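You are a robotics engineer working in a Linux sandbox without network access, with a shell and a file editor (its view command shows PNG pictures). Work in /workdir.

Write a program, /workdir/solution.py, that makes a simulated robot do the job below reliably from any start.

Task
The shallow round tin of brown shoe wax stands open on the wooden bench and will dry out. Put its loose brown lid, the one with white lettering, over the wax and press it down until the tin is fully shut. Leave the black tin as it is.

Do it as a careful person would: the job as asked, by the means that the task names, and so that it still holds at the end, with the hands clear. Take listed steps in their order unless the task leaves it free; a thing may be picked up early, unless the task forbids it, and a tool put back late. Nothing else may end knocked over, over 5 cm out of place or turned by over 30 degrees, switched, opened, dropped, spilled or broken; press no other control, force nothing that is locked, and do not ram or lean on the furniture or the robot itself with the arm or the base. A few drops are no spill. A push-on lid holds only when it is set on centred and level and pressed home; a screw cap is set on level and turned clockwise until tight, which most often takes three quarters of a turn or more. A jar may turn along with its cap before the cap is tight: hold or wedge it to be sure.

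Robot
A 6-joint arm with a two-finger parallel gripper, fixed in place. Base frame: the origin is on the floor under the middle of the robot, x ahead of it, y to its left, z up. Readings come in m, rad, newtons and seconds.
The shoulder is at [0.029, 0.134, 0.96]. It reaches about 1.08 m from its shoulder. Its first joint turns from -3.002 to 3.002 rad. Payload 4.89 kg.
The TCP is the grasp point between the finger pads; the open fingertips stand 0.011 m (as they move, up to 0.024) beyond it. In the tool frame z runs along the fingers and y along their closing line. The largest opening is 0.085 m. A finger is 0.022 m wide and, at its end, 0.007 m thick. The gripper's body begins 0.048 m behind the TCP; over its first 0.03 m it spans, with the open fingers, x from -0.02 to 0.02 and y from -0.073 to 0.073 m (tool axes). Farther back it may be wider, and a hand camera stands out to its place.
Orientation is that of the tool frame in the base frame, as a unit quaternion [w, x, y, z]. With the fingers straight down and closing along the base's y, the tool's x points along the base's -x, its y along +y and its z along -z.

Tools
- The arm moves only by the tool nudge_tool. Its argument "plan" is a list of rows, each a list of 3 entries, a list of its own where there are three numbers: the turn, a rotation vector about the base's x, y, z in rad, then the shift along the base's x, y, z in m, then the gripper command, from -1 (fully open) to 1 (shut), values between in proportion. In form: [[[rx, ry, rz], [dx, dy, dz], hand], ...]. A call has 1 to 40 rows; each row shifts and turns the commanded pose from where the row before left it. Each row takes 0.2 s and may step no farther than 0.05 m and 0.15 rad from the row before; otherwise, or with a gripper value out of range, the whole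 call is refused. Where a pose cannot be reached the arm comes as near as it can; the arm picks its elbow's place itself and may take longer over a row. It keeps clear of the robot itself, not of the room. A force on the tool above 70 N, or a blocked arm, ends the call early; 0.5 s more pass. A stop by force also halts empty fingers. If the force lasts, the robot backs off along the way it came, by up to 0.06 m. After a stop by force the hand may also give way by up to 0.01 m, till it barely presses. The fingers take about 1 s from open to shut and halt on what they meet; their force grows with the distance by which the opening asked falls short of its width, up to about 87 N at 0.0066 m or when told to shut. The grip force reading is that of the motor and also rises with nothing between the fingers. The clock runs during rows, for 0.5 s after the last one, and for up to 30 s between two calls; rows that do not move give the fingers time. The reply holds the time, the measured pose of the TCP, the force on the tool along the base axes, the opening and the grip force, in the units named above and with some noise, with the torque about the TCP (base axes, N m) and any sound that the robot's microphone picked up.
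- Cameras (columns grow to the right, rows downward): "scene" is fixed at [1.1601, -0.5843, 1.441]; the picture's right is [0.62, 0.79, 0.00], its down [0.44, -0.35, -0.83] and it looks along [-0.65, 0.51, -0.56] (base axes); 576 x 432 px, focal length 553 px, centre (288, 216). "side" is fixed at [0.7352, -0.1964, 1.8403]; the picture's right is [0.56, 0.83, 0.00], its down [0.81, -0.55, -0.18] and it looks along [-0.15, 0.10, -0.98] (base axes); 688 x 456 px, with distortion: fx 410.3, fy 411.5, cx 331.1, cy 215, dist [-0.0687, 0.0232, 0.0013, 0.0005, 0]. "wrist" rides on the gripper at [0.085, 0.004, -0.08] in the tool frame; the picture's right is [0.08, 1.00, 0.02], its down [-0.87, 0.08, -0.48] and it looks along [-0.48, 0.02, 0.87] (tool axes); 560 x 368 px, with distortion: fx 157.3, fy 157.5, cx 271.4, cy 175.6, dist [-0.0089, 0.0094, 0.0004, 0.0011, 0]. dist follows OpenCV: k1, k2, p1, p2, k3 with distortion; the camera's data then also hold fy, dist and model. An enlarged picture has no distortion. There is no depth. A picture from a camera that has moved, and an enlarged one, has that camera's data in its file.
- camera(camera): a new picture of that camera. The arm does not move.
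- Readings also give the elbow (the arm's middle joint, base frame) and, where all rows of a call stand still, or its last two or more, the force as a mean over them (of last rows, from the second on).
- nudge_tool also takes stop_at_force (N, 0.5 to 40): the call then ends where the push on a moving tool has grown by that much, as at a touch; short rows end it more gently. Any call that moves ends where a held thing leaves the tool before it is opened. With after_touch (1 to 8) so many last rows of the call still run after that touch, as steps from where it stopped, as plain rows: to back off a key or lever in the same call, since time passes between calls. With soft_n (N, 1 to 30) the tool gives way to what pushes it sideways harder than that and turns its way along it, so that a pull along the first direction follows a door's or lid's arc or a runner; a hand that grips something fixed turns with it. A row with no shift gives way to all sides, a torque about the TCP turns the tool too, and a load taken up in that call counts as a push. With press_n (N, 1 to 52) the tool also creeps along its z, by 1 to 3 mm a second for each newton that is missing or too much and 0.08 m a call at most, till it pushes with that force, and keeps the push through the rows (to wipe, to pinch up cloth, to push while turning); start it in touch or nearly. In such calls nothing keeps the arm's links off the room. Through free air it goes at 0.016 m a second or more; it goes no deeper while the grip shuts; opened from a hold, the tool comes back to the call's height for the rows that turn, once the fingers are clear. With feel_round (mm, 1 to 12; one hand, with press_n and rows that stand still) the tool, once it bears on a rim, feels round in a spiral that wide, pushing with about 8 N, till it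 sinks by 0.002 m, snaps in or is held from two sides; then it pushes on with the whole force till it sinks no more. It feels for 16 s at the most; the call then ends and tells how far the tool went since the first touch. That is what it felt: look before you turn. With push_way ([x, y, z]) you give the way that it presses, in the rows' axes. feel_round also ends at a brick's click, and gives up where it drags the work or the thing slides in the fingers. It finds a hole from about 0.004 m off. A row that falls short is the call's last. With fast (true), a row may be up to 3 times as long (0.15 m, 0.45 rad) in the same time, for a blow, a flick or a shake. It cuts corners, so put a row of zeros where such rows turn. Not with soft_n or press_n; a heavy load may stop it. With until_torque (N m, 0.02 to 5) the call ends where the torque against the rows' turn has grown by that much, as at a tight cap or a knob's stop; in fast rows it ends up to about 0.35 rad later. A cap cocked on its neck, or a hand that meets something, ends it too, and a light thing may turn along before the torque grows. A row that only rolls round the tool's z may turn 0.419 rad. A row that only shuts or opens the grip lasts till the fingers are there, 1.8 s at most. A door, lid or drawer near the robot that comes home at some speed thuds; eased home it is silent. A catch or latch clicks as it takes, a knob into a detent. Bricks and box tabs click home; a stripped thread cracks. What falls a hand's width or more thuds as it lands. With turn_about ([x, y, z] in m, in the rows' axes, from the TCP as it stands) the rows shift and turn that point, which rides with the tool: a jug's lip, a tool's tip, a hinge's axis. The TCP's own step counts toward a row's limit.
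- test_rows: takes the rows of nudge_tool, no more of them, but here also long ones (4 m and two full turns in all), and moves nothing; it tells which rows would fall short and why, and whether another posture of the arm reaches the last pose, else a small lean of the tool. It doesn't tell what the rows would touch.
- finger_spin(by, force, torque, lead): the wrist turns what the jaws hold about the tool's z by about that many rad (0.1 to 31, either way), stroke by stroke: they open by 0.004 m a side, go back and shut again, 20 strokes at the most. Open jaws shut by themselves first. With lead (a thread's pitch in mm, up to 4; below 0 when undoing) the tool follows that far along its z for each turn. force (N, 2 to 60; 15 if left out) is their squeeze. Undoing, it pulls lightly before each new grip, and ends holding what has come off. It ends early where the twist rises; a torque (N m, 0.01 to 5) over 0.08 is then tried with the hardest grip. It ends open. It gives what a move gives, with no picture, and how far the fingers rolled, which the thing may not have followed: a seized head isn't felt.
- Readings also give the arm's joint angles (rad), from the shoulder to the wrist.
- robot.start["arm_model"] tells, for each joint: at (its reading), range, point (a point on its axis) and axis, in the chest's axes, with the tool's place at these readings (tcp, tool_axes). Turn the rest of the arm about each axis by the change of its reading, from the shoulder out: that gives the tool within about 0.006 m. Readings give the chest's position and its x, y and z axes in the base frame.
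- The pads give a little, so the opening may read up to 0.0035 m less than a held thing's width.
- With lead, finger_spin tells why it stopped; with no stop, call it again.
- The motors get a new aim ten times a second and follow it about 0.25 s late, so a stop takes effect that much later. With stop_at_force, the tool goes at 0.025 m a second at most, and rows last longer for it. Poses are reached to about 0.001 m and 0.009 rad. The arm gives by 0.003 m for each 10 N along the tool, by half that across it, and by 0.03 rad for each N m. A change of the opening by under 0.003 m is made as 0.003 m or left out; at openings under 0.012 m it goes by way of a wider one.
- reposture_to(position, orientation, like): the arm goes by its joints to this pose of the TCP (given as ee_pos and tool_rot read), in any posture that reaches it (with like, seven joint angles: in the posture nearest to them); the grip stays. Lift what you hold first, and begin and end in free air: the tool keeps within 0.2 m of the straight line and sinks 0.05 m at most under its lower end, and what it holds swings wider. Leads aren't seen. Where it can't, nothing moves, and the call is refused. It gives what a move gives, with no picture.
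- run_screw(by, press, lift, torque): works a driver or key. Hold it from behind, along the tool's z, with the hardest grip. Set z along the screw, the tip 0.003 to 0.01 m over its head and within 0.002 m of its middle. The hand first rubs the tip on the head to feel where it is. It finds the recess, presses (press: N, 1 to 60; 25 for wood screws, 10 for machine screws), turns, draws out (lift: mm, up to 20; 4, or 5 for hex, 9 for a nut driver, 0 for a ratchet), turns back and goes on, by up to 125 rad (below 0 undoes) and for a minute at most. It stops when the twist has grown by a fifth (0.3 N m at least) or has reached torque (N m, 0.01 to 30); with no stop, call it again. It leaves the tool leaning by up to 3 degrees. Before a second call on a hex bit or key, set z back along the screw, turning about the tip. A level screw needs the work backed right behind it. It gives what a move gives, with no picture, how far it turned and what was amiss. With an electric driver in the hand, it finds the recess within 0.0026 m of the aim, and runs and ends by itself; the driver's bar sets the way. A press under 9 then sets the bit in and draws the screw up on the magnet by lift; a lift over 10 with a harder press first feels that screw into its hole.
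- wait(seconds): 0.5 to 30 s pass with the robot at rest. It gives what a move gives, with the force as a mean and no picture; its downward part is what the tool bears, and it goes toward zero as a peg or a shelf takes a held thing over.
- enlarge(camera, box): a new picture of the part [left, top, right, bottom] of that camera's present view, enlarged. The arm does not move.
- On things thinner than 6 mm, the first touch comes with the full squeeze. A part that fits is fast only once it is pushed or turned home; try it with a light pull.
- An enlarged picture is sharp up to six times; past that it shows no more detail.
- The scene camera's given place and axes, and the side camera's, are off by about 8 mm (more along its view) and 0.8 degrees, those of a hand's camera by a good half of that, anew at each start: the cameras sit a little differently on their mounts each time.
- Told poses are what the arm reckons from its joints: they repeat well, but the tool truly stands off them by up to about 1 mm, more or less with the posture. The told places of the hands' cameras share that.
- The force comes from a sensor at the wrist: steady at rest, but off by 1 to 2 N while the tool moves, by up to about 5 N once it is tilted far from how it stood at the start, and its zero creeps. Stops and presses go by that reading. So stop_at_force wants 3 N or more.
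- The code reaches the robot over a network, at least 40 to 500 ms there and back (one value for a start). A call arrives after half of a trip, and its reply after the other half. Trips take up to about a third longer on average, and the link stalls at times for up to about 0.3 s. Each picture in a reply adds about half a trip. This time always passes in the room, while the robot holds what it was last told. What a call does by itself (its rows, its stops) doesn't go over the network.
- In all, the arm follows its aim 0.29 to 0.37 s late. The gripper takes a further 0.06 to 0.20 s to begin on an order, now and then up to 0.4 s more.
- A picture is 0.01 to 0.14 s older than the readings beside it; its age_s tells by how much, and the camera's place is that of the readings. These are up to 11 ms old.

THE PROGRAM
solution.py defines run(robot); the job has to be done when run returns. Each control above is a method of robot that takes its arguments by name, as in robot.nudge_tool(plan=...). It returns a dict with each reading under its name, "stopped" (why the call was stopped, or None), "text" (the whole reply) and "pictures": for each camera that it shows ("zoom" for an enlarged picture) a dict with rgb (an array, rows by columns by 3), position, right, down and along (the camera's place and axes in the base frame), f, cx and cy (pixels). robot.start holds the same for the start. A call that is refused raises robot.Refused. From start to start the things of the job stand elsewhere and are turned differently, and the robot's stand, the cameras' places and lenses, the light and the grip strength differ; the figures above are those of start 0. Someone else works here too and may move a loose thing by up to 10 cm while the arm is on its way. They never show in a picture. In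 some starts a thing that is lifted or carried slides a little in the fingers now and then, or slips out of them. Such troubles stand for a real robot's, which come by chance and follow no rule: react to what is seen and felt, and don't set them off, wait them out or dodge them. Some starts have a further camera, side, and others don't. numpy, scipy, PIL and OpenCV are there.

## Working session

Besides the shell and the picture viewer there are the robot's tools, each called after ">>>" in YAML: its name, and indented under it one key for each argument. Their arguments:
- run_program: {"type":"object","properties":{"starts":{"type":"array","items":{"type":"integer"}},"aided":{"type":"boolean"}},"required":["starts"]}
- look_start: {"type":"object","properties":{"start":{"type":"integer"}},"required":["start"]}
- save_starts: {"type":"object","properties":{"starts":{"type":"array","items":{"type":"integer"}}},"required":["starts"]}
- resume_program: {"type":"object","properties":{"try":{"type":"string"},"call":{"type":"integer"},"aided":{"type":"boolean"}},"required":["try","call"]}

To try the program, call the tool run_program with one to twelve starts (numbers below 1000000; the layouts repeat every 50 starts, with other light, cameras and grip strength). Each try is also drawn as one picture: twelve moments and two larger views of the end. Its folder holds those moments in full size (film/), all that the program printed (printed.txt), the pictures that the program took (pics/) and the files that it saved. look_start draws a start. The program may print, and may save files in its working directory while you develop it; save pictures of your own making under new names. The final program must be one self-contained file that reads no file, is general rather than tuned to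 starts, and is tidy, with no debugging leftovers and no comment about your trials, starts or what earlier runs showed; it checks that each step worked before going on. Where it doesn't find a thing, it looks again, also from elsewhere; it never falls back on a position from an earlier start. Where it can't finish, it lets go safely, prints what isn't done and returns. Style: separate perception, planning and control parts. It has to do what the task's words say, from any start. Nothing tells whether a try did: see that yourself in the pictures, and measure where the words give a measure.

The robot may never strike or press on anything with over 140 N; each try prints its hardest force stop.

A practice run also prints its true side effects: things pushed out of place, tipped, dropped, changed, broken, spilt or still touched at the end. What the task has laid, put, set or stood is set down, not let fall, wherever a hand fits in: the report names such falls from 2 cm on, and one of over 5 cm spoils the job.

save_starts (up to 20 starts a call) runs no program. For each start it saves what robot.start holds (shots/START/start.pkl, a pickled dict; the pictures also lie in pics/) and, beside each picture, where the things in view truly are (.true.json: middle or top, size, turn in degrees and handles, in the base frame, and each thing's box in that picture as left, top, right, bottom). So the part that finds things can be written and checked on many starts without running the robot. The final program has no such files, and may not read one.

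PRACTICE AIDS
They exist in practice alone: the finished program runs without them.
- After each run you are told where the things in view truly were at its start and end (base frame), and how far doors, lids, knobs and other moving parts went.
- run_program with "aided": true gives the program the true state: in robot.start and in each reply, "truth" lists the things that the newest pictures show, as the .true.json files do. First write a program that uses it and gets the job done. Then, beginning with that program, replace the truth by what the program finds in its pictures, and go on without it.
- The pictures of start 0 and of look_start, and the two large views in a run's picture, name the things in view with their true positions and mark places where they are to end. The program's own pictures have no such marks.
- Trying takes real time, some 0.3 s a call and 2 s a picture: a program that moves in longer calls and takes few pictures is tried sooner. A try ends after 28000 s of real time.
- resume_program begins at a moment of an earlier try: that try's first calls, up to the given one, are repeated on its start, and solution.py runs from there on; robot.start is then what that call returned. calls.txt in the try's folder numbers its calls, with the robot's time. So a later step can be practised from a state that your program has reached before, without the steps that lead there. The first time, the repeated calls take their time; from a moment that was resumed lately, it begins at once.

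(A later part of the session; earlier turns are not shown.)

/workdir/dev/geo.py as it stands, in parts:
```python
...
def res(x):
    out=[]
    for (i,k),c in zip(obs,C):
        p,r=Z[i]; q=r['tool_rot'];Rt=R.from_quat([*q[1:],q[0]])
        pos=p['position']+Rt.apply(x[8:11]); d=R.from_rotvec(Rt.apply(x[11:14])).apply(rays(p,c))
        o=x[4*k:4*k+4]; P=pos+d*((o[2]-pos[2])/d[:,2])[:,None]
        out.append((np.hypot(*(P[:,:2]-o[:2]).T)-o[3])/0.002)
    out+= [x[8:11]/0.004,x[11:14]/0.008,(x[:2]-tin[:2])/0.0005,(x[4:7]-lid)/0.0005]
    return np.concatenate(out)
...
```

View /workdir/dev/t.png

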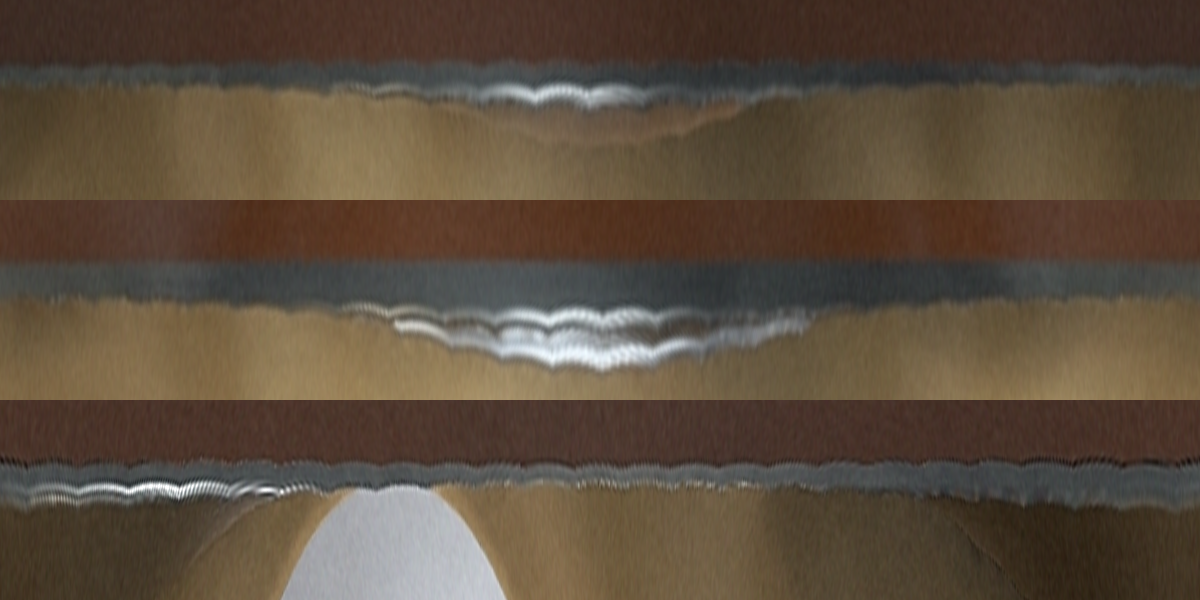

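```bash
cd /workdir && sed -i 's|-o\[3\])/0.002)|-o[3])/o[3]*0.035/0.002)|' dev/geo.py && python3 dev/geo.py
```

```text
[ 0.7607 -0.2142  0.8929  0.0332  0.7745 -0.4307  0.8872  0.0337  0.0009 -0.0016  0.0081 -0.0065 -0.0195 -0.0029] 0.43177897403459775
```

```bash
cd /workdir && cat > dev/p1.py <<'E'
import cv2, numpy as np
from scipy import ndimage
from scipy.spatial.transform import Rotation
UP=np.array([0,0,1.])
class View:
    def __init__(self, picture, mount=np.zeros(6)):
        self.picture = picture
        self.rgb = picture["rgb"]
        told = np.column_stack([picture[k] for k in ("right", "down", "along")])
        told = Rotation.from_matrix(told)
        self.origin = np.asarray(picture["position"], float) + told.apply(mount[:3])
        self.axes = (told * Rotation.from_rotvec(mount[3:])).as_matrix()
        self.focal = np.array([picture["f"], picture.get("fy", picture["f"])])
        self.middle = np.array([picture["cx"], picture["cy"]])
        self.dist = picture.get("dist")
        self.size = np.array(self.rgb.shape[1::-1])
    def project(self, points):
        local = (np.asarray(points) - self.origin) @ self.axes
        depth = np.maximum(local[..., 2], 1e-3)
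        x, y = local[..., 0] / depth, local[..., 1] / depth
        r2 = x * x + y * y
        if self.dist is not None:
            k1, k2, p1, p2, k3 = self.dist
            gain = 1 + r2 * (k1 + r2 * (k2 + r2 * k3))
            x, y = (x * gain + 2 * p1 * x * y + p2 * (r2 + 2 * x * x),
                    y * gain + 2 * p2 * x * y + p1 * (r2 + 2 * y * y))
            folded = (1 + r2 * (3 * k1 + r2 * 5 * k2) < 0.2)| (r2>8)
        else: folded = r2>50
        pixels = np.stack([x, y], -1) * self.focal + self.middle
        return np.where(folded[..., None], -1e4, pixels)
    def shows(self, pixels, margin=1):
        return np.all((pixels >= margin) & (pixels <= self.size - 1 - margin), -1)
    def sample(self, points):
        pixels = self.project(points).astype(np.float32)
        colours = cv2.remap(self.rgb.astype(np.float32), pixels, None, cv2.INTER_LINEAR, borderMode=cv2.BORDER_REPLICATE)
        return colours, self.shows(pixels)
def find_rounds(view, middle, half, step=0.002):
    ticks = np.arange(-half, half, step)
    grid = middle + np.stack(np.meshgrid(ticks, ticks, [0.0]), -1)[:, :, 0]
    colours, seen = view.sample(grid)
    tone = cv2.GaussianBlur(np.log(colours + 15), (0, 0), 0.7)
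    grey = tone.mean(-1, keepdims=True)
    tone = grey + 2.5*(tone-grey)
    slope = cv2.Scharr(tone, -1, 1, 0, scale=1 / 32) + 1j * cv2.Scharr(tone, -1, 0, 1, scale=1 / 32)
    field = (slope ** 2).sum(-1)
    field *= ndimage.binary_erosion(seen, iterations=2) / (abs(field) + 0.06 ** 2)
    k = np.arange(-25, 26) * step
    offset = k[None] + 1j * k[:, None]
    best = np.zeros(seen.shape, np.float32)
    for radius in np.arange(0.031, 0.043, 0.0015):
        ring = np.exp(-0.5 * ((abs(offset) - radius) / 0.0015) ** 2)
        ring /= ring.sum()
        twice = 2 * np.angle(offset)
        score = (cv2.filter2D(field.real.copy(), -1, ring * np.cos(twice))
                 + cv2.filter2D(field.imag.copy(), -1, ring * np.sin(twice)))
        share = cv2.filter2D(seen.astype(np.float32), -1, ring)
        best = np.maximum(best, score / np.maximum(share, 0.6))
    peaks = (best == ndimage.maximum_filter(best, 41)) & (best > 0.3)
    order = np.argsort(-best[peaks])
    return list(zip(grid[peaks][order], best[peaks][order]))
if __name__=='__main__':
    import pickle,json,time
    for s in range(30):
        d=pickle.load(open(f'shots/{s}/start.pkl','rb'))
        t=json.load(open(f'shots/{s}/pics/000_scene.true.json'))['things'][0]['centre']
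        for c in ['scene','side']:
            t0=time.time(); r=find_rounds(View(d['pictures'][c]),np.array([0.6,0,0.895]),0.95)
            print(s,c[:2],'%.1f'%(time.time()-t0),' '.join('%s(%.2f %.2f)%.2f'%('*'*bool(np.hypot(*(p[:2]-t[:2]))<0.05),p[0],p[1],v) for p,v in r[:5]))
E
python3 dev/p1.py
```

```text
0 sc 0.8 (0.85 -0.05)0.96 (0.78 -0.37)0.93 *(0.81 -0.19)0.88 (0.66 -0.34)0.49 (1.01 -0.17)0.47
0 si 0.7 (0.87 -0.07)0.95 (0.78 -0.38)0.90 (1.38 0.17)0.83 *(0.83 -0.20)0.81 (1.00 0.29)0.65
1 sc 0.7 (0.84 -0.25)0.96 *(0.78 -0.38)0.87 (0.79 -0.60)0.80 (0.60 -0.42)0.47 (-0.29 0.24)0.45
1 si 0.7 (0.78 -0.60)0.92 *(0.78 -0.39)0.82 (1.22 -0.75)0.58 (0.20 -0.01)0.54 (-0.02 -0.16)0.47
2 sc 0.7 (0.83 0.13)0.93 (0.81 -0.20)0.85 *(0.90 -0.09)0.81 (1.08 -0.38)0.60 (1.07 -0.33)0.58
2 si 0.7 (0.83 0.13)0.95 (0.80 -0.21)0.91 *(0.90 -0.10)0.85 (0.99 0.36)0.73 (0.99 0.49)0.64
3 sc 0.7 (0.83 0.12)0.94 (0.80 -0.21)0.91 *(0.81 -0.08)0.87 (0.91 0.38)0.48 (0.98 0.81)0.39
3 si 0.7 (0.81 -0.18)0.91 *(0.82 -0.04)0.87 (1.21 -0.33)0.67 (1.08 -0.28)0.67 (1.15 -0.34)0.67
4 sc 0.7 (0.85 -0.55)0.95 (0.86 -0.22)0.92 *(0.94 -0.34)0.81 (0.59 -0.12)0.48 (-0.01 -0.09)0.44
4 si 0.7 (0.87 -0.23)0.94 (1.30 -0.51)0.91 (0.86 -0.57)0.88 *(0.96 -0.35)0.78 (1.32 0.35)0.72
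5 sc 0.7 (0.82 -0.14)0.96 *(0.83 -0.28)0.90 (0.80 -0.46)0.87 (1.05 -0.22)0.62 (1.06 -0.28)0.58
5 si 0.7 (0.82 -0.12)0.95 (0.79 -0.45)0.91 *(0.83 -0.27)0.83 (0.96 0.47)0.72 (1.12 -0.32)0.66
6 sc 0.7 (0.89 0.05)0.93 (0.83 -0.29)0.89 *(0.92 -0.11)0.86 (1.04 0.33)0.54 (1.06 -0.13)0.52
6 si 0.7 (0.90 0.05)0.94 (0.84 -0.28)0.87 *(0.93 -0.11)0.83 (1.06 0.35)0.72 (1.07 0.48)0.70
7 sc 0.7 (0.88 -0.24)0.93 (0.79 -0.53)0.90 *(0.89 -0.43)0.83 (1.06 -0.46)0.66 (0.70 -0.17)0.62
7 si 0.7 (0.89 -0.24)0.95 (0.81 -0.56)0.94 *(0.90 -0.44)0.83 (1.09 -0.38)0.65 (1.15 -0.38)0.64
8 sc 0.7 (0.88 0.22)0.94 *(0.83 0.10)0.89 (0.85 -0.12)0.88 (-0.32 0.22)0.52 (1.04 0.30)0.50
8 si 0.7 (0.88 0.20)0.95 (0.84 -0.13)0.91 (1.36 0.41)0.86 *(0.83 0.09)0.81 (1.02 0.45)0.80
9 sc 0.7 (0.76 -0.52)0.93 *(0.75 -0.36)0.88 (0.80 -0.21)0.75 (-0.06 -0.61)0.53 (0.48 -0.02)0.48
9 si 0.7 (0.82 -0.18)0.94 (0.78 -0.51)0.87 *(0.78 -0.34)0.79 (0.98 0.28)0.72 (1.05 -0.35)0.61
10 sc 0.7 (0.89 -0.10)0.93 (0.85 -0.44)0.91 *(0.86 -0.23)0.83 (1.22 -0.17)0.64 (1.12 -0.31)0.63
10 si 0.7 (0.89 -0.13)0.95 (0.86 -0.46)0.90 *(0.87 -0.26)0.83 (1.05 -0.03)0.65 (0.15 -0.52)0.48
11 sc 0.6 (0.92 0.06)0.93 (0.85 -0.28)0.90 *(1.00 -0.09)0.87 (0.53 0.23)0.54 (1.07 -0.15)0.47
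11 si 0.7 (0.92 0.07)0.94 (1.42 0.22)0.92 (0.85 -0.28)0.88 *(1.00 -0.08)0.80 (1.32 0.23)0.72
12 sc 0.7 (0.91 -0.05)0.93 (0.83 -0.37)0.90 *(0.81 -0.25)0.84 (1.15 -0.35)0.64 (1.09 -0.34)0.64
12 si 0.7 (0.90 -0.05)0.96 (0.83 -0.35)0.91 *(0.81 -0.23)0.83 (1.15 -0.33)0.66 (1.09 -0.33)0.65
13 sc 0.7 (0.80 -0.38)0.95 (0.84 -0.05)0.94 *(0.91 -0.30)0.89 (1.07 -0.31)0.66 (0.95 0.36)0.60
13 si 0.7 (0.86 -0.05)0.94 (0.82 -0.38)0.89 *(0.94 -0.30)0.82 (0.97 0.35)0.65 (1.02 -0.12)0.58
14 sc 0.7 (0.90 -0.00)0.95 (0.82 -0.34)0.93 *(0.95 -0.35)0.87 (1.08 0.39)0.68 (1.10 -0.33)0.66
14 si 0.7 (0.90 -0.03)0.93 (0.83 -0.35)0.85 *(0.96 -0.36)0.79 (1.08 0.35)0.70 (1.11 -0.45)0.66
15 sc 0.7 (0.96 0.02)0.95 (0.93 -0.36)0.89 *(1.01 -0.17)0.87 (0.97 0.45)0.59 (1.06 0.29)0.58
15 si 0.7 (0.96 -0.01)0.93 (0.93 -0.38)0.90 *(1.01 -0.19)0.80 (0.97 0.41)0.67 (1.17 -0.26)0.66
16 sc 0.7 (0.81 -0.06)0.94 *(0.81 -0.17)0.87 (0.78 -0.42)0.86 (0.63 -0.41)0.49 (-0.04 -0.14)0.46
16 si 0.7 (0.82 -0.04)0.94 (0.78 -0.41)0.92 *(0.82 -0.15)0.86 (0.14 -0.50)0.50 (0.15 -0.01)0.49
17 sc 0.7 (0.84 -0.11)0.94 *(0.86 -0.29)0.88 (0.75 -0.43)0.87 (0.96 0.20)0.62 (1.06 0.33)0.59
17 si 0.7 (0.85 -0.09)0.95 (0.76 -0.41)0.91 *(0.88 -0.27)0.81 (0.97 0.24)0.67 (1.04 -0.45)0.66
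18 sc 0.7 (0.90 0.05)0.95 (0.84 -0.30)0.91 *(0.92 -0.11)0.83 (1.10 -0.30)0.60 (1.36 -0.09)0.59
18 si 0.7 (0.90 0.05)0.95 (0.85 -0.29)0.89 *(0.93 -0.11)0.79 (1.19 -0.41)0.67 (1.01 0.33)0.66
19 sc 0.7 (0.83 -0.08)0.95 (0.77 -0.43)0.88 *(0.75 -0.20)0.85 (-0.16 0.11)0.53 (0.53 -0.34)0.49
19 si 0.7 (0.78 -0.43)0.93 (0.84 -0.11)0.92 *(0.76 -0.21)0.83 (1.06 -0.38)0.63 (1.06 -0.32)0.63
20 sc 0.7 (0.83 0.09)0.94 (0.83 -0.25)0.91 *(0.94 -0.28)0.86 (0.04 -0.18)0.71 (1.08 -0.16)0.62
20 si 0.7 (0.84 0.09)0.95 (0.82 -0.24)0.90 (1.29 0.44)0.85 (1.30 -0.45)0.81 *(0.94 -0.26)0.81
21 sc 0.7 (0.77 -0.28)0.90 *(0.90 -0.17)0.87 (1.06 -0.43)0.65 (1.06 -0.36)0.64 (1.06 -0.30)0.62
21 si 0.7 (0.86 0.07)0.94 (0.78 -0.25)0.84 *(0.91 -0.13)0.81 (1.31 -0.64)0.78 (1.19 -0.39)0.67
22 sc 0.7 (0.43 0.62)0.93 (0.66 0.34)0.90 *(0.76 0.44)0.88 (0.73 0.66)0.64 (0.69 0.71)0.63
22 si 0.7 (0.44 0.62)0.95 (0.65 0.34)0.92 *(0.75 0.44)0.86 (1.06 0.53)0.56 (0.72 0.61)0.49
23 sc 0.7 (0.83 -0.24)0.95 (0.79 -0.57)0.89 *(0.92 -0.55)0.77 (1.06 -0.35)0.61 (1.06 -0.40)0.53
23 si 0.7 (0.83 -0.24)0.94 (0.78 -0.57)0.91 (1.26 -0.67)0.82 *(0.91 -0.55)0.80 (1.05 -0.41)0.64
24 sc 0.7 (0.78 -0.36)0.93 *(0.86 -0.25)0.86 (1.06 -0.43)0.63 (1.06 -0.37)0.57 (0.17 -0.03)0.54
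24 si 0.7 (0.83 -0.03)0.95 (0.77 -0.35)0.92 *(0.85 -0.24)0.82 (1.26 -0.67)0.73 (1.35 -0.65)0.68
25 sc 0.7 (0.84 -0.07)0.95 (0.78 -0.43)0.93 *(0.96 -0.38)0.79 (-0.10 -0.86)0.48 (-0.03 0.15)0.47
25 si 0.7 (0.79 -0.43)0.90 (0.86 -0.08)0.90 *(0.97 -0.38)0.84 (1.10 -0.30)0.66 (1.22 -0.36)0.66
26 sc 0.7 (0.84 0.08)0.95 *(0.77 -0.03)0.88 (0.78 -0.28)0.77 (0.64 -0.20)0.49 (0.09 -0.20)0.44
26 si 0.7 (0.84 0.07)0.94 (0.77 -0.29)0.90 *(0.77 -0.04)0.77 (1.06 -0.35)0.67 (1.12 -0.47)0.66
27 sc 0.7 (0.83 -0.19)0.93 (0.85 0.13)0.92 *(0.79 -0.04)0.87 (0.49 0.20)0.53 (-0.26 -0.52)0.47
27 si 0.7 (0.86 0.13)0.95 (0.84 -0.20)0.91 (1.32 0.45)0.85 *(0.80 -0.04)0.85 (1.01 0.53)0.74
28 sc 0.7 (0.81 -0.28)0.91 (0.71 -0.61)0.89 *(0.86 -0.57)0.83 (1.12 -0.47)0.64 (1.05 -0.47)0.64
28 si 0.7 (0.80 -0.27)0.95 (0.71 -0.59)0.91 (1.17 -0.69)0.83 *(0.85 -0.56)0.82 (1.01 -0.38)0.66
29 sc 0.7 (0.82 -0.52)0.91 *(0.93 -0.49)0.86 (-0.04 -0.51)0.46 (0.48 -0.04)0.38 (-0.08 -0.83)0.38
29 si 0.7 (0.89 -0.21)0.95 (0.80 -0.52)0.91 *(0.90 -0.48)0.80 (1.15 -0.37)0.66 (1.21 -0.38)0.66
```

```bash
cd /workdir && cat > dev/exp1.py <<'E'
import pickle
def orient(heading,lean):
    return Rotation.from_rotvec([lean[1],-lean[0],0])*Rotation.from_rotvec([0,0,heading])*Rotation.from_rotvec([np.pi,0,0])
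def unit(a): return np.array([np.cos(a),np.sin(a)])
def rot(r):
    q=r['tool_rot']; return Rotation.from_quat([*q[1:],q[0]])
def reach(P,Q):
    z=Q.apply([0,0,1]); W=P-0.242*z-[0.06,0,0.96]
    q1=np.arctan2(W[1],W[0])-np.arcsin(0.134/np.hypot(*W[:2]))
    n=np.array([-np.sin(q1),np.cos(q1),0]); a=np.cross(z,n); a/=np.linalg.norm(a)
    W=W-0.1*a-0.134*n
    return np.linalg.norm(W),q1
def run(robot):
    log=[]; S=robot.start
    st={'r':S,'h':np.pi,'l':np.zeros(2),'g':-1,'truth':S['truth']}
    w=S['pictures']['wrist']; R0=rot(S).inv()
    mount={k:R0.apply(w[k]) for k in ('right','down','along')}; mp=R0.apply(w['position']-S['ee_pos'])
    def rec(n,r,extra=None):
        log.append((n,r,extra)); st['truth']=r.get('truth',st['truth'])
        if 'ee_pos' in r:
            st['r']=r
            print(n,r['time_s'],r['ee_pos'],r['tool_rot'],'F',r['ft_force'],r['ft_torque'],'o',r['opening'],r['grip_force'],'q',r['joint angles'][3],r['joint angles'][6],'|',r['stopped'],'|',[l for l in r['text'].split('\n') if l.split(':')[0] not in ('time_s','ee_pos','tool_rot','ft_force','ft_torque','opening','grip_force','joint angles','elbow',"joints allow a turn about the tool's z of",'chest position','chest axes')])
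        return r
    def move(P,h=None,l=None,name='move',**k):
        h=st['h'] if h is None else h; l=st['l'] if l is None else np.array(l,float)
        r=st['r']; d=np.array(P)-r['ee_pos']
        n=int(max(np.linalg.norm(d)/0.04,(abs(h-st['h'])+np.linalg.norm(l-st['l']))/0.13))+1
        prev=rot(r); plan=[]
        for i in range(1,n+1):
            Q=orient(st['h']+(h-st['h'])*i/n,st['l']+(l-st['l'])*i/n)
            plan.append([(Q*prev.inv()).as_rotvec().tolist(),(d/n).tolist(),st['g']]); prev=Q
        st['h'],st['l']=h,l
        r=rec(name,robot.nudge_tool(plan=plan,**k)); print('   err',np.round((np.array(r['ee_pos'])-P)*1000,1),np.round((rot(r)*Q.inv()).as_rotvec(),3))
        return r
    def grip(o,n=1):
        st['g']=float(np.clip(1-2*o/0.085,-1,1)); return rec('grip',robot.nudge_tool(plan=[[[0,0,0],[0,0,0],st['g']]]*n))
    def wrist():
        Q=rot(st['r']); return View({**w,**{k:Q.apply(v) for k,v in mount.items()},'position':Q.apply(mp)+st['r']['ee_pos']})
    def zoom(cam,X,tag,rad=0.055):
        v=wrist() if cam=='wrist' else View(S['pictures'][cam])
        a=np.linspace(0,6.28,24); px=v.project(X+rad*np.c_[np.cos(a),np.sin(a),0*a])
        if v.shows(px).mean()<0.5: print('not in view',tag); return
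        box=np.clip([px.min(0),px.max(0)],0,v.size).ravel().astype(int).tolist()
        return rec('zoom',robot.enlarge(camera=cam,box=box),dict(cam=cam,tag=tag,X=X,box=box))
    try:
        tin=np.array(S['truth'][0]['centre'])+[0,0,0.012]
        c=[p for p,v in find_rounds(View(S['pictures']['scene']),np.array([0.6,0,0.895]),0.95)[:3] if v>0.7]
        for p in c: zoom('scene',p,'cand')
        c=[p for p in c if np.linalg.norm(p-tin)>0.06]; lid=min(c,key=lambda p:p[1])
        b=np.arctan2(lid[1],lid[0]-0.06); bt=np.arctan2(tin[1],tin[0]-0.06)
        def tiltfor(P,b,d=0):
            for t in np.radians(np.arange(0,50,5)):
                Q=orient(b,t*unit(b))
                if reach(P-d*Q.apply([0,0,1]),Q)[0]<0.803: return t
            return t
        t=tiltfor(lid,b,0.1)
        for i,h in enumerate((b+3.1,b+1.6,b+0.2)):
            Q=orient(h,t*unit(b)); move(lid-0.1*Q.apply([0,0,1]),h,t*unit(b))
            if i==0:
                rec('cam',robot.camera(camera='wrist'))
                lid=np.array(min([x['centre'] for x in st['truth'] if x['name']=='wax tin lid'],key=lambda c:c[2]))+[0,0,0.004]
            zoom('wrist',lid,'lid'); zoom('wrist',tin,'tin')
        Q=orient(b+0.2,0.55*unit(b+0.2)); move(lid-0.05*Q.apply([0,0,1])-0.02*Q.apply([1,0,0]),b+0.2,0.55*unit(b+0.2)); zoom('wrist',lid,'lid'); zoom('wrist',tin,'tin')
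        t=max(tiltfor(lid+[0,0,0.05],b+0.2),tiltfor(tin+[0,0,0.04],bt+0.2)); print('tilt',np.degrees(t))
        Q=orient(bt+0.2,t*unit(bt+0.2)); move(tin+[0,0,0.06]-0.04*np.r_[unit(bt+0.2),0],bt+0.2,t*unit(bt+0.2)); zoom('wrist',tin,'tin')
        h=b+0.2; Q=orient(h,t*unit(h)); move(lid+[0,0,0.06]-0.04*np.r_[unit(h),0],h,t*unit(h)); zoom('wrist',lid,'lid')
        rec('cam',robot.camera(camera='wrist'))
        lid=np.array(min([x['centre'] for x in st['truth'] if x['name']=='wax tin lid'],key=lambda c:c[2]))+[0,0,0.004]
        tin=np.array(st['truth'][0]['centre'])+[0,0,0.012]; print('lid',lid,'tin',tin)
        padx=-0.008*min(1,t/0.35)
        off=Q.apply([padx,0,0.012]); off[2]=0; drop=0.011*np.cos(t)+0.011*np.sin(t)
        P=lid-off+[0,0,drop+0.006]; move(P+[0,0,0.015]); move(P); move(P)
        r=move(P-[0,0,0.022],stop_at_force=4,name='touch'); r=rec('wait',robot.wait(seconds=0.5))
        print('expected touch z',lid[2]-0.008+drop)
        P[2]=lid[2]-0.008+drop+0.0045*np.cos(t)+0.0005; move(P); move(P)
        grip(0.074); rec('wait',robot.wait(seconds=0.5)); zoom('wrist',lid,'held'); zoom('scene',lid,'grasp',0.08)
        move(P+[0,0,0.035]); zoom('wrist',lid+[0,0,0.035],'held')
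        h=bt+0.2; Q2=orient(h,t*unit(h)); held=Q.inv().apply(lid-P)
        d=(lid-tin)*[1,1,0]; d/=np.linalg.norm(d); top=np.r_[tin[:2],lid[2]+0.035]
        move(top+0.1*d-Q2.apply(held),h,t*unit(h)); zoom('wrist',tin,'tin_beside')
        P=top-Q2.apply(held); move(P); move(P); zoom('wrist',top,'held')
        r=move(P-[0,0,0.03],stop_at_force=5,name='seat'); r=rec('wait',robot.wait(seconds=0.5)); zoom('wrist',tin,'seated');zoom('scene',tin,'seated',0.08)
        T=lambda: print([(x['name'][:4],x['centre'],x['tilt']) for x in st['truth'] if 'wax' in x['name']])
        T()
        grip(0.085); move(np.array(st['r']['ee_pos'])+[0,0,0.04]); zoom('wrist',tin,'seated');zoom('scene',tin,'seated',0.08); T()
        grip(0.0)
        off=Q2.apply([-0.010*(t>0.01),0,0.024]); P=tin-off+[0,0,0.02]; move(P)
        move(P-[0,0,0.03],stop_at_force=4,name='touch'); rec('wait',robot.wait(seconds=0.5))
        for f in (10,20,30,40,52):
            rec('press%d'%f,robot.nudge_tool(plan=[[[0,0,0],[0,0,0],1]]*8,press_n=f,push_way=[0,0,-1])); T()
        move(P+[0,0,0.02]); grip(0.085); move(tin+[0,0,0.06]-0.04*np.r_[unit(h),0]);  zoom('wrist',tin,'shut');zoom('scene',tin,'shut',0.08); T()
    finally:
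        pickle.dump(log,open('log.pkl','wb'))
E
sed '/^if __name__/,$d' dev/p1.py > solution.py; cat dev/exp1.py >> solution.py; echo "        print('.'*1800)" >> solution.py; sed -i "s/print('.'\*1800)/print(' '*3000)/" solution.py
```

```text
(no output)
```

>>> run_program:
  starts: [19,23]
  aided: true

```text
start 19: the program ran to its end; ended at 65 s after 59 calls; force stops 0; side effects: none; picture: runs/004_start19/film.png
truly, at the start (base frame, m): shoe wax tin middle [0.759, -0.214, 0.887], turned -56.0 degrees; wax tin lid middle [0.774, -0.431, 0.883], turned -104.0 degrees; wax tin lid middle [0.835, -0.105, 0.899], turned -90.0 degrees; shoe wax tin middle [0.835, -0.105, 0.887], turned -90.0 degrees
truly, at the end (base frame, m): shoe wax tin middle [0.775, -0.296, 0.887], turned -55.0 degrees; wax tin lid middle [0.775, -0.296, 0.899], turned -89.0 degrees; wax tin lid middle [0.835, -0.105, 0.899], turned -90.0 degrees; shoe wax tin middle [0.835, -0.105, 0.887], turned -90.0 degrees; checked napkin middle [1.125, -0.326, 0.879], its own corners [[0.988, -0.202, 0.879], [1.002, -0.462, 0.88], [1.262, -0.449, 0.879], [1.248, -0.189, 0.879]], 100% lying open

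start 23: the program ran to its end; ended at 70 s after 61 calls; force stops 0; side effects: none; picture: runs/004_start23/film.png
truly, at the start (base frame, m): shoe wax tin middle [0.902, -0.55, 0.888], turned -154.0 degrees; wax tin lid middle [0.823, -0.236, 0.9], turned -91.0 degrees; shoe wax tin middle [0.823, -0.236, 0.888], turned -91.0 degrees
truly, at the end (base frame, m): shoe wax tin middle [0.901, -0.549, 0.888], turned -155.0 degrees; wax tin lid middle [0.775, -0.565, 0.884], turned -91.0 degrees; flannel middle [1.062, -0.73, 0.883], its own corners [[0.972, -0.618, 0.883], [0.95, -0.813, 0.883], [1.147, -0.837, 0.884], [1.169, -0.642, 0.883]], 100% lying open; checked napkin middle [1.11, -0.398, 0.88], its own corners [[0.976, -0.273, 0.88], [0.985, -0.533, 0.88], [1.245, -0.523, 0.88], [1.235, -0.264, 0.88]], 100% lying open; wax tin lid middle [0.823, -0.236, 0.9], turned -91.0 degrees; shoe wax tin middle [0.823, -0.236, 0.888], turned -91.0 degrees; dosing cup middle [1.255, -0.667, 0.911], turned -46.0 degrees
```

```bash
cd /workdir && for s in 19 23; do grep -v '^ *$' runs/004_start$s/printed.txt | tr '\n' '~' | sed 's/~   err/ err/g; s/| None | \[\]//g; s/, /,/g' | tr '~' '\n' | sed -E 's/\] \[[-0-9.,]*\] F/] F/' | cut -c1-420 | tail -n +7; echo; done
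```

```text
tilt 0.0
move 15.5 [0.7199,-0.2102,0.9598] F [-0.1,-0.8,0.6] [0.11,-0.02,0.0] o 0.0851 0.1 q 1.389 2.731  err [ 0.7 -0.1  0.8] [ 0.    -0.     0.005]
move 17.8 [0.736,-0.418,0.9466] F [0.2,-0.3,0.0] [0.02,0.03,0.0] o 0.0851 0.0 q 0.981 2.759  err [-0.3 -0.4 -0.4] [ 0.006 -0.003 -0.001]
lid [ 0.774 -0.431  0.887] tin [ 0.775 -0.296  0.899]
move 19.4 [0.7732,-0.4309,0.9188] F [-0.8,-0.5,0.8] [0.06,-0.1,0.0] o 0.0851 0.1 q 0.812 2.782  err [-0.8  0.1 -0.2] [-0.003  0.007  0.001]
move 20.5 [0.7746,-0.4308,0.9045] F [0.2,-0.4,0.9] [0.05,0.03,0.0] o 0.0851 0.0 q 0.846 2.78  err [0.6 0.2 0.5] [-0.005 -0.007  0.001]
move 21.5 [0.7739,-0.4314,0.9034] F [0.7,-0.4,1.2] [0.06,0.1,0.0] o 0.0851 0.0 q 0.838 2.779  err [-0.1 -0.4 -0.6] [ 0.004 -0.003 -0.001]
touch 23.2 [0.774,-0.4314,0.8902] F [-0.1,-1.4,1.7] [0.16,-0.02,-0.01] o 0.0851 0.4 q 0.852 2.78 | stopped in row 1: the force on the tool changed by as much as was asked; the commanded pose now lies on the row's line,as far along as the tool got | ["stopped in row 1: the force on the tool changed by as much as was asked; the commanded pose now lies on the row's line,as far along as the tool got"] err [ 0.  -0.4  8.2
wait 24.4 [0.7741,-0.4312,0.8903] F [-0.4,-1.1,1.2] [0.13,-0.04,-0.01] o 0.0851 0.5 q 0.853 2.782 | None | ['mean force: [-0.2,-1.18,1.33]']
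expected touch z 0.89
move 25.4 [0.7741,-0.431,0.8947] F [0.3,-1.0,0.0] [0.15,0.04,-0.02] o 0.0851 0.1 q 0.848 2.782  err [ 0.1  0.  -0.3] [-0.004  0.003  0.001]
move 26.4 [0.7737,-0.4303,0.8953] F [0.2,-0.9,0.2] [0.13,0.04,-0.01] o 0.0851 0.0 q 0.855 2.779  err [-0.3  0.7  0.3] [ 0.002 -0.002 -0.001]
grip 27.9 [0.7739,-0.4305,0.8952] F [0.2,-0.8,0.3] [0.12,0.03,-0.01] o 0.0766 13.6 q 0.853 2.779 | None | ['mean force: [0.12,-0.95,0.28]']
wait 29.0 [0.7739,-0.4305,0.8952] F [0.1,-1.0,0.3] [0.13,0.01,-0.02] o 0.0766 13.7 q 0.853 2.779 | None | ['mean force: [0.14,-0.96,0.35]']
move 30.4 [0.7743,-0.4312,0.9294] F [0.0,-0.3,0.0] [0.04,0.01,-0.01] o 0.0766 14.0 q 0.796 2.779  err [ 0.3 -0.2 -0.6] [ 0.002 -0.002  0.001]
move 31.9 [0.7743,-0.3962,0.9299] F [-0.2,-0.6,0.0] [0.08,-0.04,0.0] o 0.0766 14.0 q 0.888 2.574  err [ 0.  -0.2 -0.1] [ 0.     0.004 -0.005]
move 33.5 [0.7747,-0.2962,0.9303] F [0.8,-1.1,0.1] [0.16,0.11,0.0] o 0.0766 13.9 q 1.105 2.672  err [-0.3 -0.2  0.3] [-0.002  0.004  0.001]
move 34.6 [0.7747,-0.2962,0.9302] F [0.1,-0.9,0.6] [0.14,0.02,0.0] o 0.0766 13.8 q 1.108 2.669  err [-0.3 -0.2  0.2] [ 0.006 -0.002  0.001]
seat 36.6 [0.7748,-0.2956,0.9124] F [-0.1,-1.0,1.4] [0.13,-0.06,0.0] o 0.0766 14.2 q 1.136 2.672 | stopped in row 1: the force on the tool changed by as much as was asked; the commanded pose now lies on the row's line,as far along as the tool got | ["stopped in row 1: the force on the tool changed by as much as was asked; the commanded pose now lies on the row's line,as far along as the tool got"] err [-0.2  0.4 12.4
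wait 37.8 [0.7748,-0.2957,0.9124] F [-0.1,-0.9,0.4] [0.12,-0.02,0.0] o 0.0766 13.8 q 1.136 2.672 | None | ['mean force: [-0.05,-0.97,0.6]']
[('shoe',[0.775,-0.296,0.887],0),('wax ',[0.775,-0.295,0.901],0),('wax ',[0.835,-0.105,0.899],0),('shoe',[0.835,-0.105,0.887],0)]
grip 39.6 [0.7747,-0.2957,0.9125] F [0.0,-1.0,0.8] [0.14,-0.01,0.0] o 0.0851 0.1 q 1.136 2.672 | None | ['mean force: [-0.07,-0.97,0.65]']
move 40.9 [0.7748,-0.2956,0.9525] F [0.0,-0.9,0.1] [0.11,0.0,-0.02] o 0.0851 0.1 q 1.073 2.669  err [0.1 0.1 0. ] [ 0.006 -0.002  0.001]
[('shoe',[0.775,-0.296,0.887],0),('wax ',[0.775,-0.295,0.9],0),('wax ',[0.835,-0.105,0.899],0),('shoe',[0.835,-0.105,0.887],0)]
grip 43.5 [0.7748,-0.2955,0.9523] F [0.0,-0.7,0.0] [0.09,0.01,-0.01] o 0.0 75.0 q 1.073 2.669 | None | ['mean force: [-0.06,-0.81,-0.03]']
move 44.5 [0.7753,-0.2961,0.9431] F [0.2,-1.0,0.2] [0.13,0.03,0.01] o 0.0 74.5 q 1.079 2.672  err [ 0.3 -0.1  0.1] [0.    0.006 0.001]
touch 46.3 [0.7755,-0.2958,0.9285] F [0.1,-0.2,0.8] [0.01,-0.01,0.0] o 0.0 74.4 q 1.11 2.681 | stopped in row 1: the force on the tool changed by as much as was asked; the commanded pose now lies on the row's line,as far along as the tool got | ["stopped in row 1: the force on the tool changed by as much as was asked; the commanded pose now lies on the row's line,as far along as the tool got"] err [ 0.5  0.2 15.5] [-
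wait 47.4 [0.7755,-0.2957,0.9286] F [0.0,-0.2,0.4] [0.03,0.02,0.0] o 0.0 74.1 q 1.11 2.681 | None | ['mean force: [0.09,-0.21,0.53]']
press10 49.8 [0.7756,-0.2958,0.9284] F [0.7,-1.2,11.2] [0.06,0.06,0.0] o 0.0 85.4 q 1.114 2.683 | None | ['mean force: [-0.34,0.05,9.32]']
[('shoe',[0.775,-0.296,0.887],0),('wax ',[0.775,-0.296,0.9],0),('wax ',[0.835,-0.105,0.899],0),('shoe',[0.835,-0.105,0.887],0)]
press20 52.3 [0.7759,-0.2961,0.9283] F [-2.0,0.9,20.5] [0.08,0.14,0.01] o 0.0 86.0 q 1.112 2.683 | None | ['mean force: [-1.66,0.85,18.76]']
[('shoe',[0.775,-0.296,0.887],0),('wax ',[0.775,-0.296,0.9],0),('wax ',[0.835,-0.105,0.899],0),('shoe',[0.835,-0.105,0.887],0)]
press30 54.7 [0.7759,-0.2961,0.9281] F [-1.9,0.5,29.7] [0.11,0.18,0.0] o 0.0 84.9 q 1.115 2.683 | None | ['mean force: [-1.73,0.6,28.38]']
[('shoe',[0.775,-0.296,0.887],0),('wax ',[0.775,-0.296,0.9],0),('wax ',[0.835,-0.105,0.899],0),('shoe',[0.835,-0.105,0.887],0)]
press40 57.2 [0.7757,-0.296,0.9271] F [-3.4,1.2,39.3] [0.19,0.26,0.01] o 0.0 85.7 q 1.119 2.683 | None | ['mean force: [-4.25,1.85,37.99]','heard: snap']
[('shoe',[0.775,-0.296,0.887],0),('wax ',[0.775,-0.296,0.899],0),('wax ',[0.835,-0.105,0.899],0),('shoe',[0.835,-0.105,0.887],0)]
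press52 59.6 [0.7758,-0.296,0.9271] F [-5.4,2.5,51.7] [0.21,0.35,0.01] o 0.0 85.6 q 1.121 2.683 | None | ['mean force: [-5.31,2.48,50.18]']
[('shoe',[0.775,-0.296,0.887],0),('wax ',[0.775,-0.296,0.899],0),('wax ',[0.835,-0.105,0.899],0),('shoe',[0.835,-0.105,0.887],0)]
move 60.6 [0.7743,-0.2957,0.9349] F [0.1,-0.4,0.0] [0.05,0.01,-0.01] o 0.0 73.9 q 1.093 2.667  err [ -0.7   0.3 -28.1] [0.01  0.004 0.003]
grip 62.9 [0.7743,-0.2958,0.9352] F [0.0,-0.3,-0.1] [0.04,0.0,0.0] o 0.0851 0.1 q 1.093 2.667 | None | ['mean force: [-0.05,-0.39,0.04]']
move 64.1 [0.7356,-0.2924,0.9587] F [0.1,-0.4,-0.3] [0.06,0.03,-0.01] o 0.0851 0.0 q 1.222 2.646  err [ 0.4 -0.3 -0.3] [-0.002  0.004  0.003]
[('shoe',[0.775,-0.296,0.887],0),('wax ',[0.775,-0.296,0.899],0),('wax ',[0.835,-0.105,0.899],0),('shoe',[0.835,-0.105,0.887],0)]

move 20.2 [0.7367,-0.5457,0.9483] F [-0.6,0.1,-1.4] [-0.05,-0.17,0.03] o 0.0851 0.1 q 1.225 2.758  err [0.6 1.7 0.3] [ 0.002  0.002 -0.   ]
lid [ 0.772 -0.565  0.888] tin [ 0.902 -0.55   0.9  ]
move 22.8 [0.7724,-0.5659,0.9239] F [-0.8,-0.3,-1.2] [0.0,-0.19,0.05] o 0.0851 0.1 q 1.065 2.775  err [-0.4 -0.5 -0.1] [-0.001  0.    -0.001]
move 23.8 [0.7726,-0.5658,0.9092] F [-0.4,-0.6,-1.1] [0.05,-0.14,0.08] o 0.0851 0.1 q 1.079 2.775  err [-0.2 -0.4  0.2] [-0.001  0.    -0.001]
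move 24.9 [0.7725,-0.5658,0.9091] F [-0.6,-0.5,-1.1] [0.03,-0.17,0.08] o 0.0851 0.0 q 1.079 2.775  err [-0.3 -0.4  0.1] [-0.001  0.    -0.001]
touch 26.6 [0.7726,-0.5647,0.8945] F [-1.2,-0.2,-0.2] [-0.03,-0.22,0.07] o 0.0851 0.2 q 1.091 2.777 | stopped in row 1: the force on the tool changed by as much as was asked; the commanded pose now lies on the row's line,as far along as the tool got | ["stopped in row 1: the force on the tool changed by as much as was asked; the commanded pose now lies on the row's line,as far along as the tool got"] err [-0.2  0.7  
wait 27.8 [0.7726,-0.5647,0.8945] F [-1.3,-0.2,-0.6] [-0.02,-0.23,0.07] o 0.0851 0.0 q 1.091 2.777 | None | ['mean force: [-1.2,-0.2,-0.41]']
expected touch z 0.8950262794416288
move 28.9 [0.7731,-0.5658,0.8992] F [-0.1,0.0,-1.2] [-0.04,-0.12,0.02] o 0.0851 0.0 q 1.089 2.777  err [ 0.3 -0.4 -0.2] [-0.002 -0.008 -0.001]
move 29.9 [0.7723,-0.5657,0.8996] F [0.0,0.2,-1.2] [-0.06,-0.08,-0.01] o 0.0851 0.0 q 1.086 2.775  err [-0.5 -0.3  0.2] [-0.     0.002 -0.001]
grip 31.7 [0.7722,-0.5657,0.8999] F [-0.1,0.2,-1.0] [-0.06,-0.11,0.0] o 0.0768 19.9 q 1.086 2.775 | None | ['mean force: [-0.09,0.33,-1.0]']
wait 32.9 [0.7722,-0.5657,0.8998] F [-0.1,0.2,-0.9] [-0.07,-0.08,-0.02] o 0.0768 19.8 q 1.086 2.775 | None | ['mean force: [-0.16,0.27,-0.94]']
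move 34.5 [0.7728,-0.565,0.9336] F [-0.4,-0.2,-1.4] [0.0,-0.15,0.03] o 0.0755 1.2 q 1.058 2.777  err [-0.   0.4 -0.8] [-0.     0.002 -0.001]
move 35.7 [0.7973,-0.5624,0.9346] F [-0.3,-0.4,-1.4] [0.01,-0.14,0.04] o 0.073 0.0 q 0.96 2.735 | stopped in row 1: the held thing left the tool; the commanded pose is now the measured one | ['stopped in row 1: the held thing left the tool; the commanded pose is now the measured one'] err [-6.2 -0.6  0.2] [ 0.002  0.004 -0.015]
move 37.4 [0.903,-0.5496,0.9339] F [-0.4,0.1,-2.2] [-0.06,-0.22,0.03] o 0.073 0.0 q 0.384 2.815  err [ 0.1  0.7 -0.5] [ 0.001  0.004 -0.004]
move 38.4 [0.9024,-0.5506,0.9352] F [-0.4,-0.7,-1.2] [0.06,-0.15,0.06] o 0.073 0.1 q 0.405 2.806  err [-0.5 -0.3  0.8] [-0.001 -0.01   0.004]
seat 41.0 [0.9026,-0.5506,0.9056] F [-0.3,0.2,-1.0] [-0.04,-0.08,0.03] o 0.0733 1.3 q 0.436 2.805 | stopped in row 1: the force on the tool changed by as much as was asked; the commanded pose now lies on the row's line,as far along as the tool got | ["stopped in row 1: the force on the tool changed by as much as was asked; the commanded pose now lies on the row's line,as far along as the tool got"] err [-0.3 -0.3  1.
wait 42.2 [0.9027,-0.5505,0.9061] F [-0.2,0.2,-1.2] [-0.04,-0.09,0.03] o 0.0733 1.7 q 0.436 2.805 | None | ['mean force: [-0.37,0.13,-1.2]']
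[('shoe',[0.902,-0.55,0.889],0),('wax ',[0.775,-0.565,0.884],0),('wax ',[0.823,-0.236,0.9],0),('shoe',[0.823,-0.236,0.888],0)]
grip 44.0 [0.9027,-0.5505,0.9061] F [-0.4,0.2,-0.9] [-0.06,-0.13,0.03] o 0.0851 0.0 q 0.436 2.805 | None | ['mean force: [-0.37,0.11,-0.91]']
move 45.2 [0.903,-0.5505,0.9457] F [-0.1,0.1,-1.6] [-0.05,-0.12,0.01] o 0.0851 0.1 q 0.358 2.813  err [ 0.3  0.  -0.4] [ 0.     0.    -0.003]
[('shoe',[0.902,-0.55,0.888],0),('wax ',[0.775,-0.565,0.884],0),('wax ',[0.823,-0.236,0.9],0),('shoe',[0.823,-0.236,0.888],0)]
grip 48.3 [0.903,-0.5505,0.9458] F [-0.1,0.0,-1.3] [-0.05,-0.12,0.01] o 0.0 58.9 q 0.36 2.813 | None | ['mean force: [-0.03,-0.09,-1.37]']
move 49.3 [0.8993,-0.5484,0.9459] F [-0.2,-0.7,-1.6] [0.04,-0.14,0.06] o 0.0 58.4 q 0.412 2.813  err [0.4 0.4 0.1] [ 0.     0.    -0.003]
touch 51.4 [0.8989,-0.5495,0.9219] F [-0.7,-0.1,-0.1] [-0.01,-0.15,0.05] o 0.0 63.0 q 0.456 2.812 | stopped in row 1: the force on the tool changed by as much as was asked; the commanded pose now lies on the row's line,as far along as the tool got | ["stopped in row 1: the force on the tool changed by as much as was asked; the commanded pose now lies on the row's line,as far along as the tool got"] err [ 0.  -0.7  6.
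wait 52.6 [0.8989,-0.5495,0.9219] F [-0.6,-0.3,-0.7] [0.04,-0.13,0.06] o 0.0 58.2 q 0.456 2.812 | None | ['mean force: [-0.6,-0.29,-0.52]']
press10 55.0 [0.8989,-0.5494,0.9218] F [-1.1,0.6,10.0] [0.01,-0.15,0.06] o 0.0 63.0 q 0.469 2.812 | None | ['mean force: [-1.02,0.36,8.8]']
[('shoe',[0.902,-0.55,0.888],0),('wax ',[0.775,-0.565,0.884],0),('wax ',[0.823,-0.236,0.9],0),('shoe',[0.823,-0.236,0.888],0)]
press20 57.4 [0.8987,-0.5493,0.9217] F [-1.3,1.2,19.5] [0.02,-0.15,0.02] o 0.0 62.6 q 0.485 2.812 | None | ['mean force: [-1.48,1.08,18.07]']
[('shoe',[0.902,-0.55,0.888],0),('wax ',[0.775,-0.565,0.884],0),('wax ',[0.823,-0.236,0.9],0),('shoe',[0.823,-0.236,0.888],0)]
press30 59.8 [0.8985,-0.5492,0.9216] F [-1.7,1.6,30.1] [0.04,-0.19,0.02] o 0.0 63.2 q 0.499 2.813 | None | ['mean force: [-1.77,1.65,28.22]']
[('shoe',[0.902,-0.55,0.888],0),('wax ',[0.775,-0.565,0.884],0),('wax ',[0.823,-0.236,0.9],0),('shoe',[0.823,-0.236,0.888],0)]
press40 62.1 [0.8984,-0.5491,0.9215] F [-2.8,2.9,39.2] [0.03,-0.21,0.0] o 0.0 62.4 q 0.513 2.813 | None | ['mean force: [-2.74,2.72,37.94]']
[('shoe',[0.902,-0.55,0.888],0),('wax ',[0.775,-0.565,0.884],0),('wax ',[0.823,-0.236,0.9],0),('shoe',[0.823,-0.236,0.888],0)]
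press52 64.5 [0.8984,-0.549,0.9213] F [-3.3,3.5,51.7] [0.03,-0.26,0.01] o 0.0 63.1 q 0.529 2.813 | None | ['mean force: [-3.15,3.42,49.94]']
[('shoe',[0.902,-0.55,0.888],0),('wax ',[0.775,-0.565,0.884],0),('wax ',[0.823,-0.236,0.9],0),('shoe',[0.823,-0.236,0.888],0)]
move 65.7 [0.8993,-0.5486,0.927] F [-0.2,-0.5,-2.0] [0.03,-0.17,0.04] o 0.0 58.3 q 0.347 2.801  err [  0.4   0.2 -38.8] [0.021 0.035 0.006]
grip 67.7 [0.8992,-0.5486,0.9269] F [-0.3,-0.5,-1.6] [0.02,-0.15,0.04] o 0.0848 0.0 q 0.347 2.801 | None | ['mean force: [-0.21,-0.42,-1.49]']
move 68.9 [0.8642,-0.5351,0.9595] F [0.0,-0.1,-1.6] [-0.01,-0.11,0.01] o 0.0848 0.0 q 0.707 2.794  err [-0.6  0.1 -0.5] [-0.003  0.003 -0.003]
[('shoe',[0.901,-0.549,0.888],0),('wax ',[0.775,-0.565,0.884],0),('wax ',[0.823,-0.236,0.9],0),('shoe',[0.823,-0.236,0.888],0)]
```

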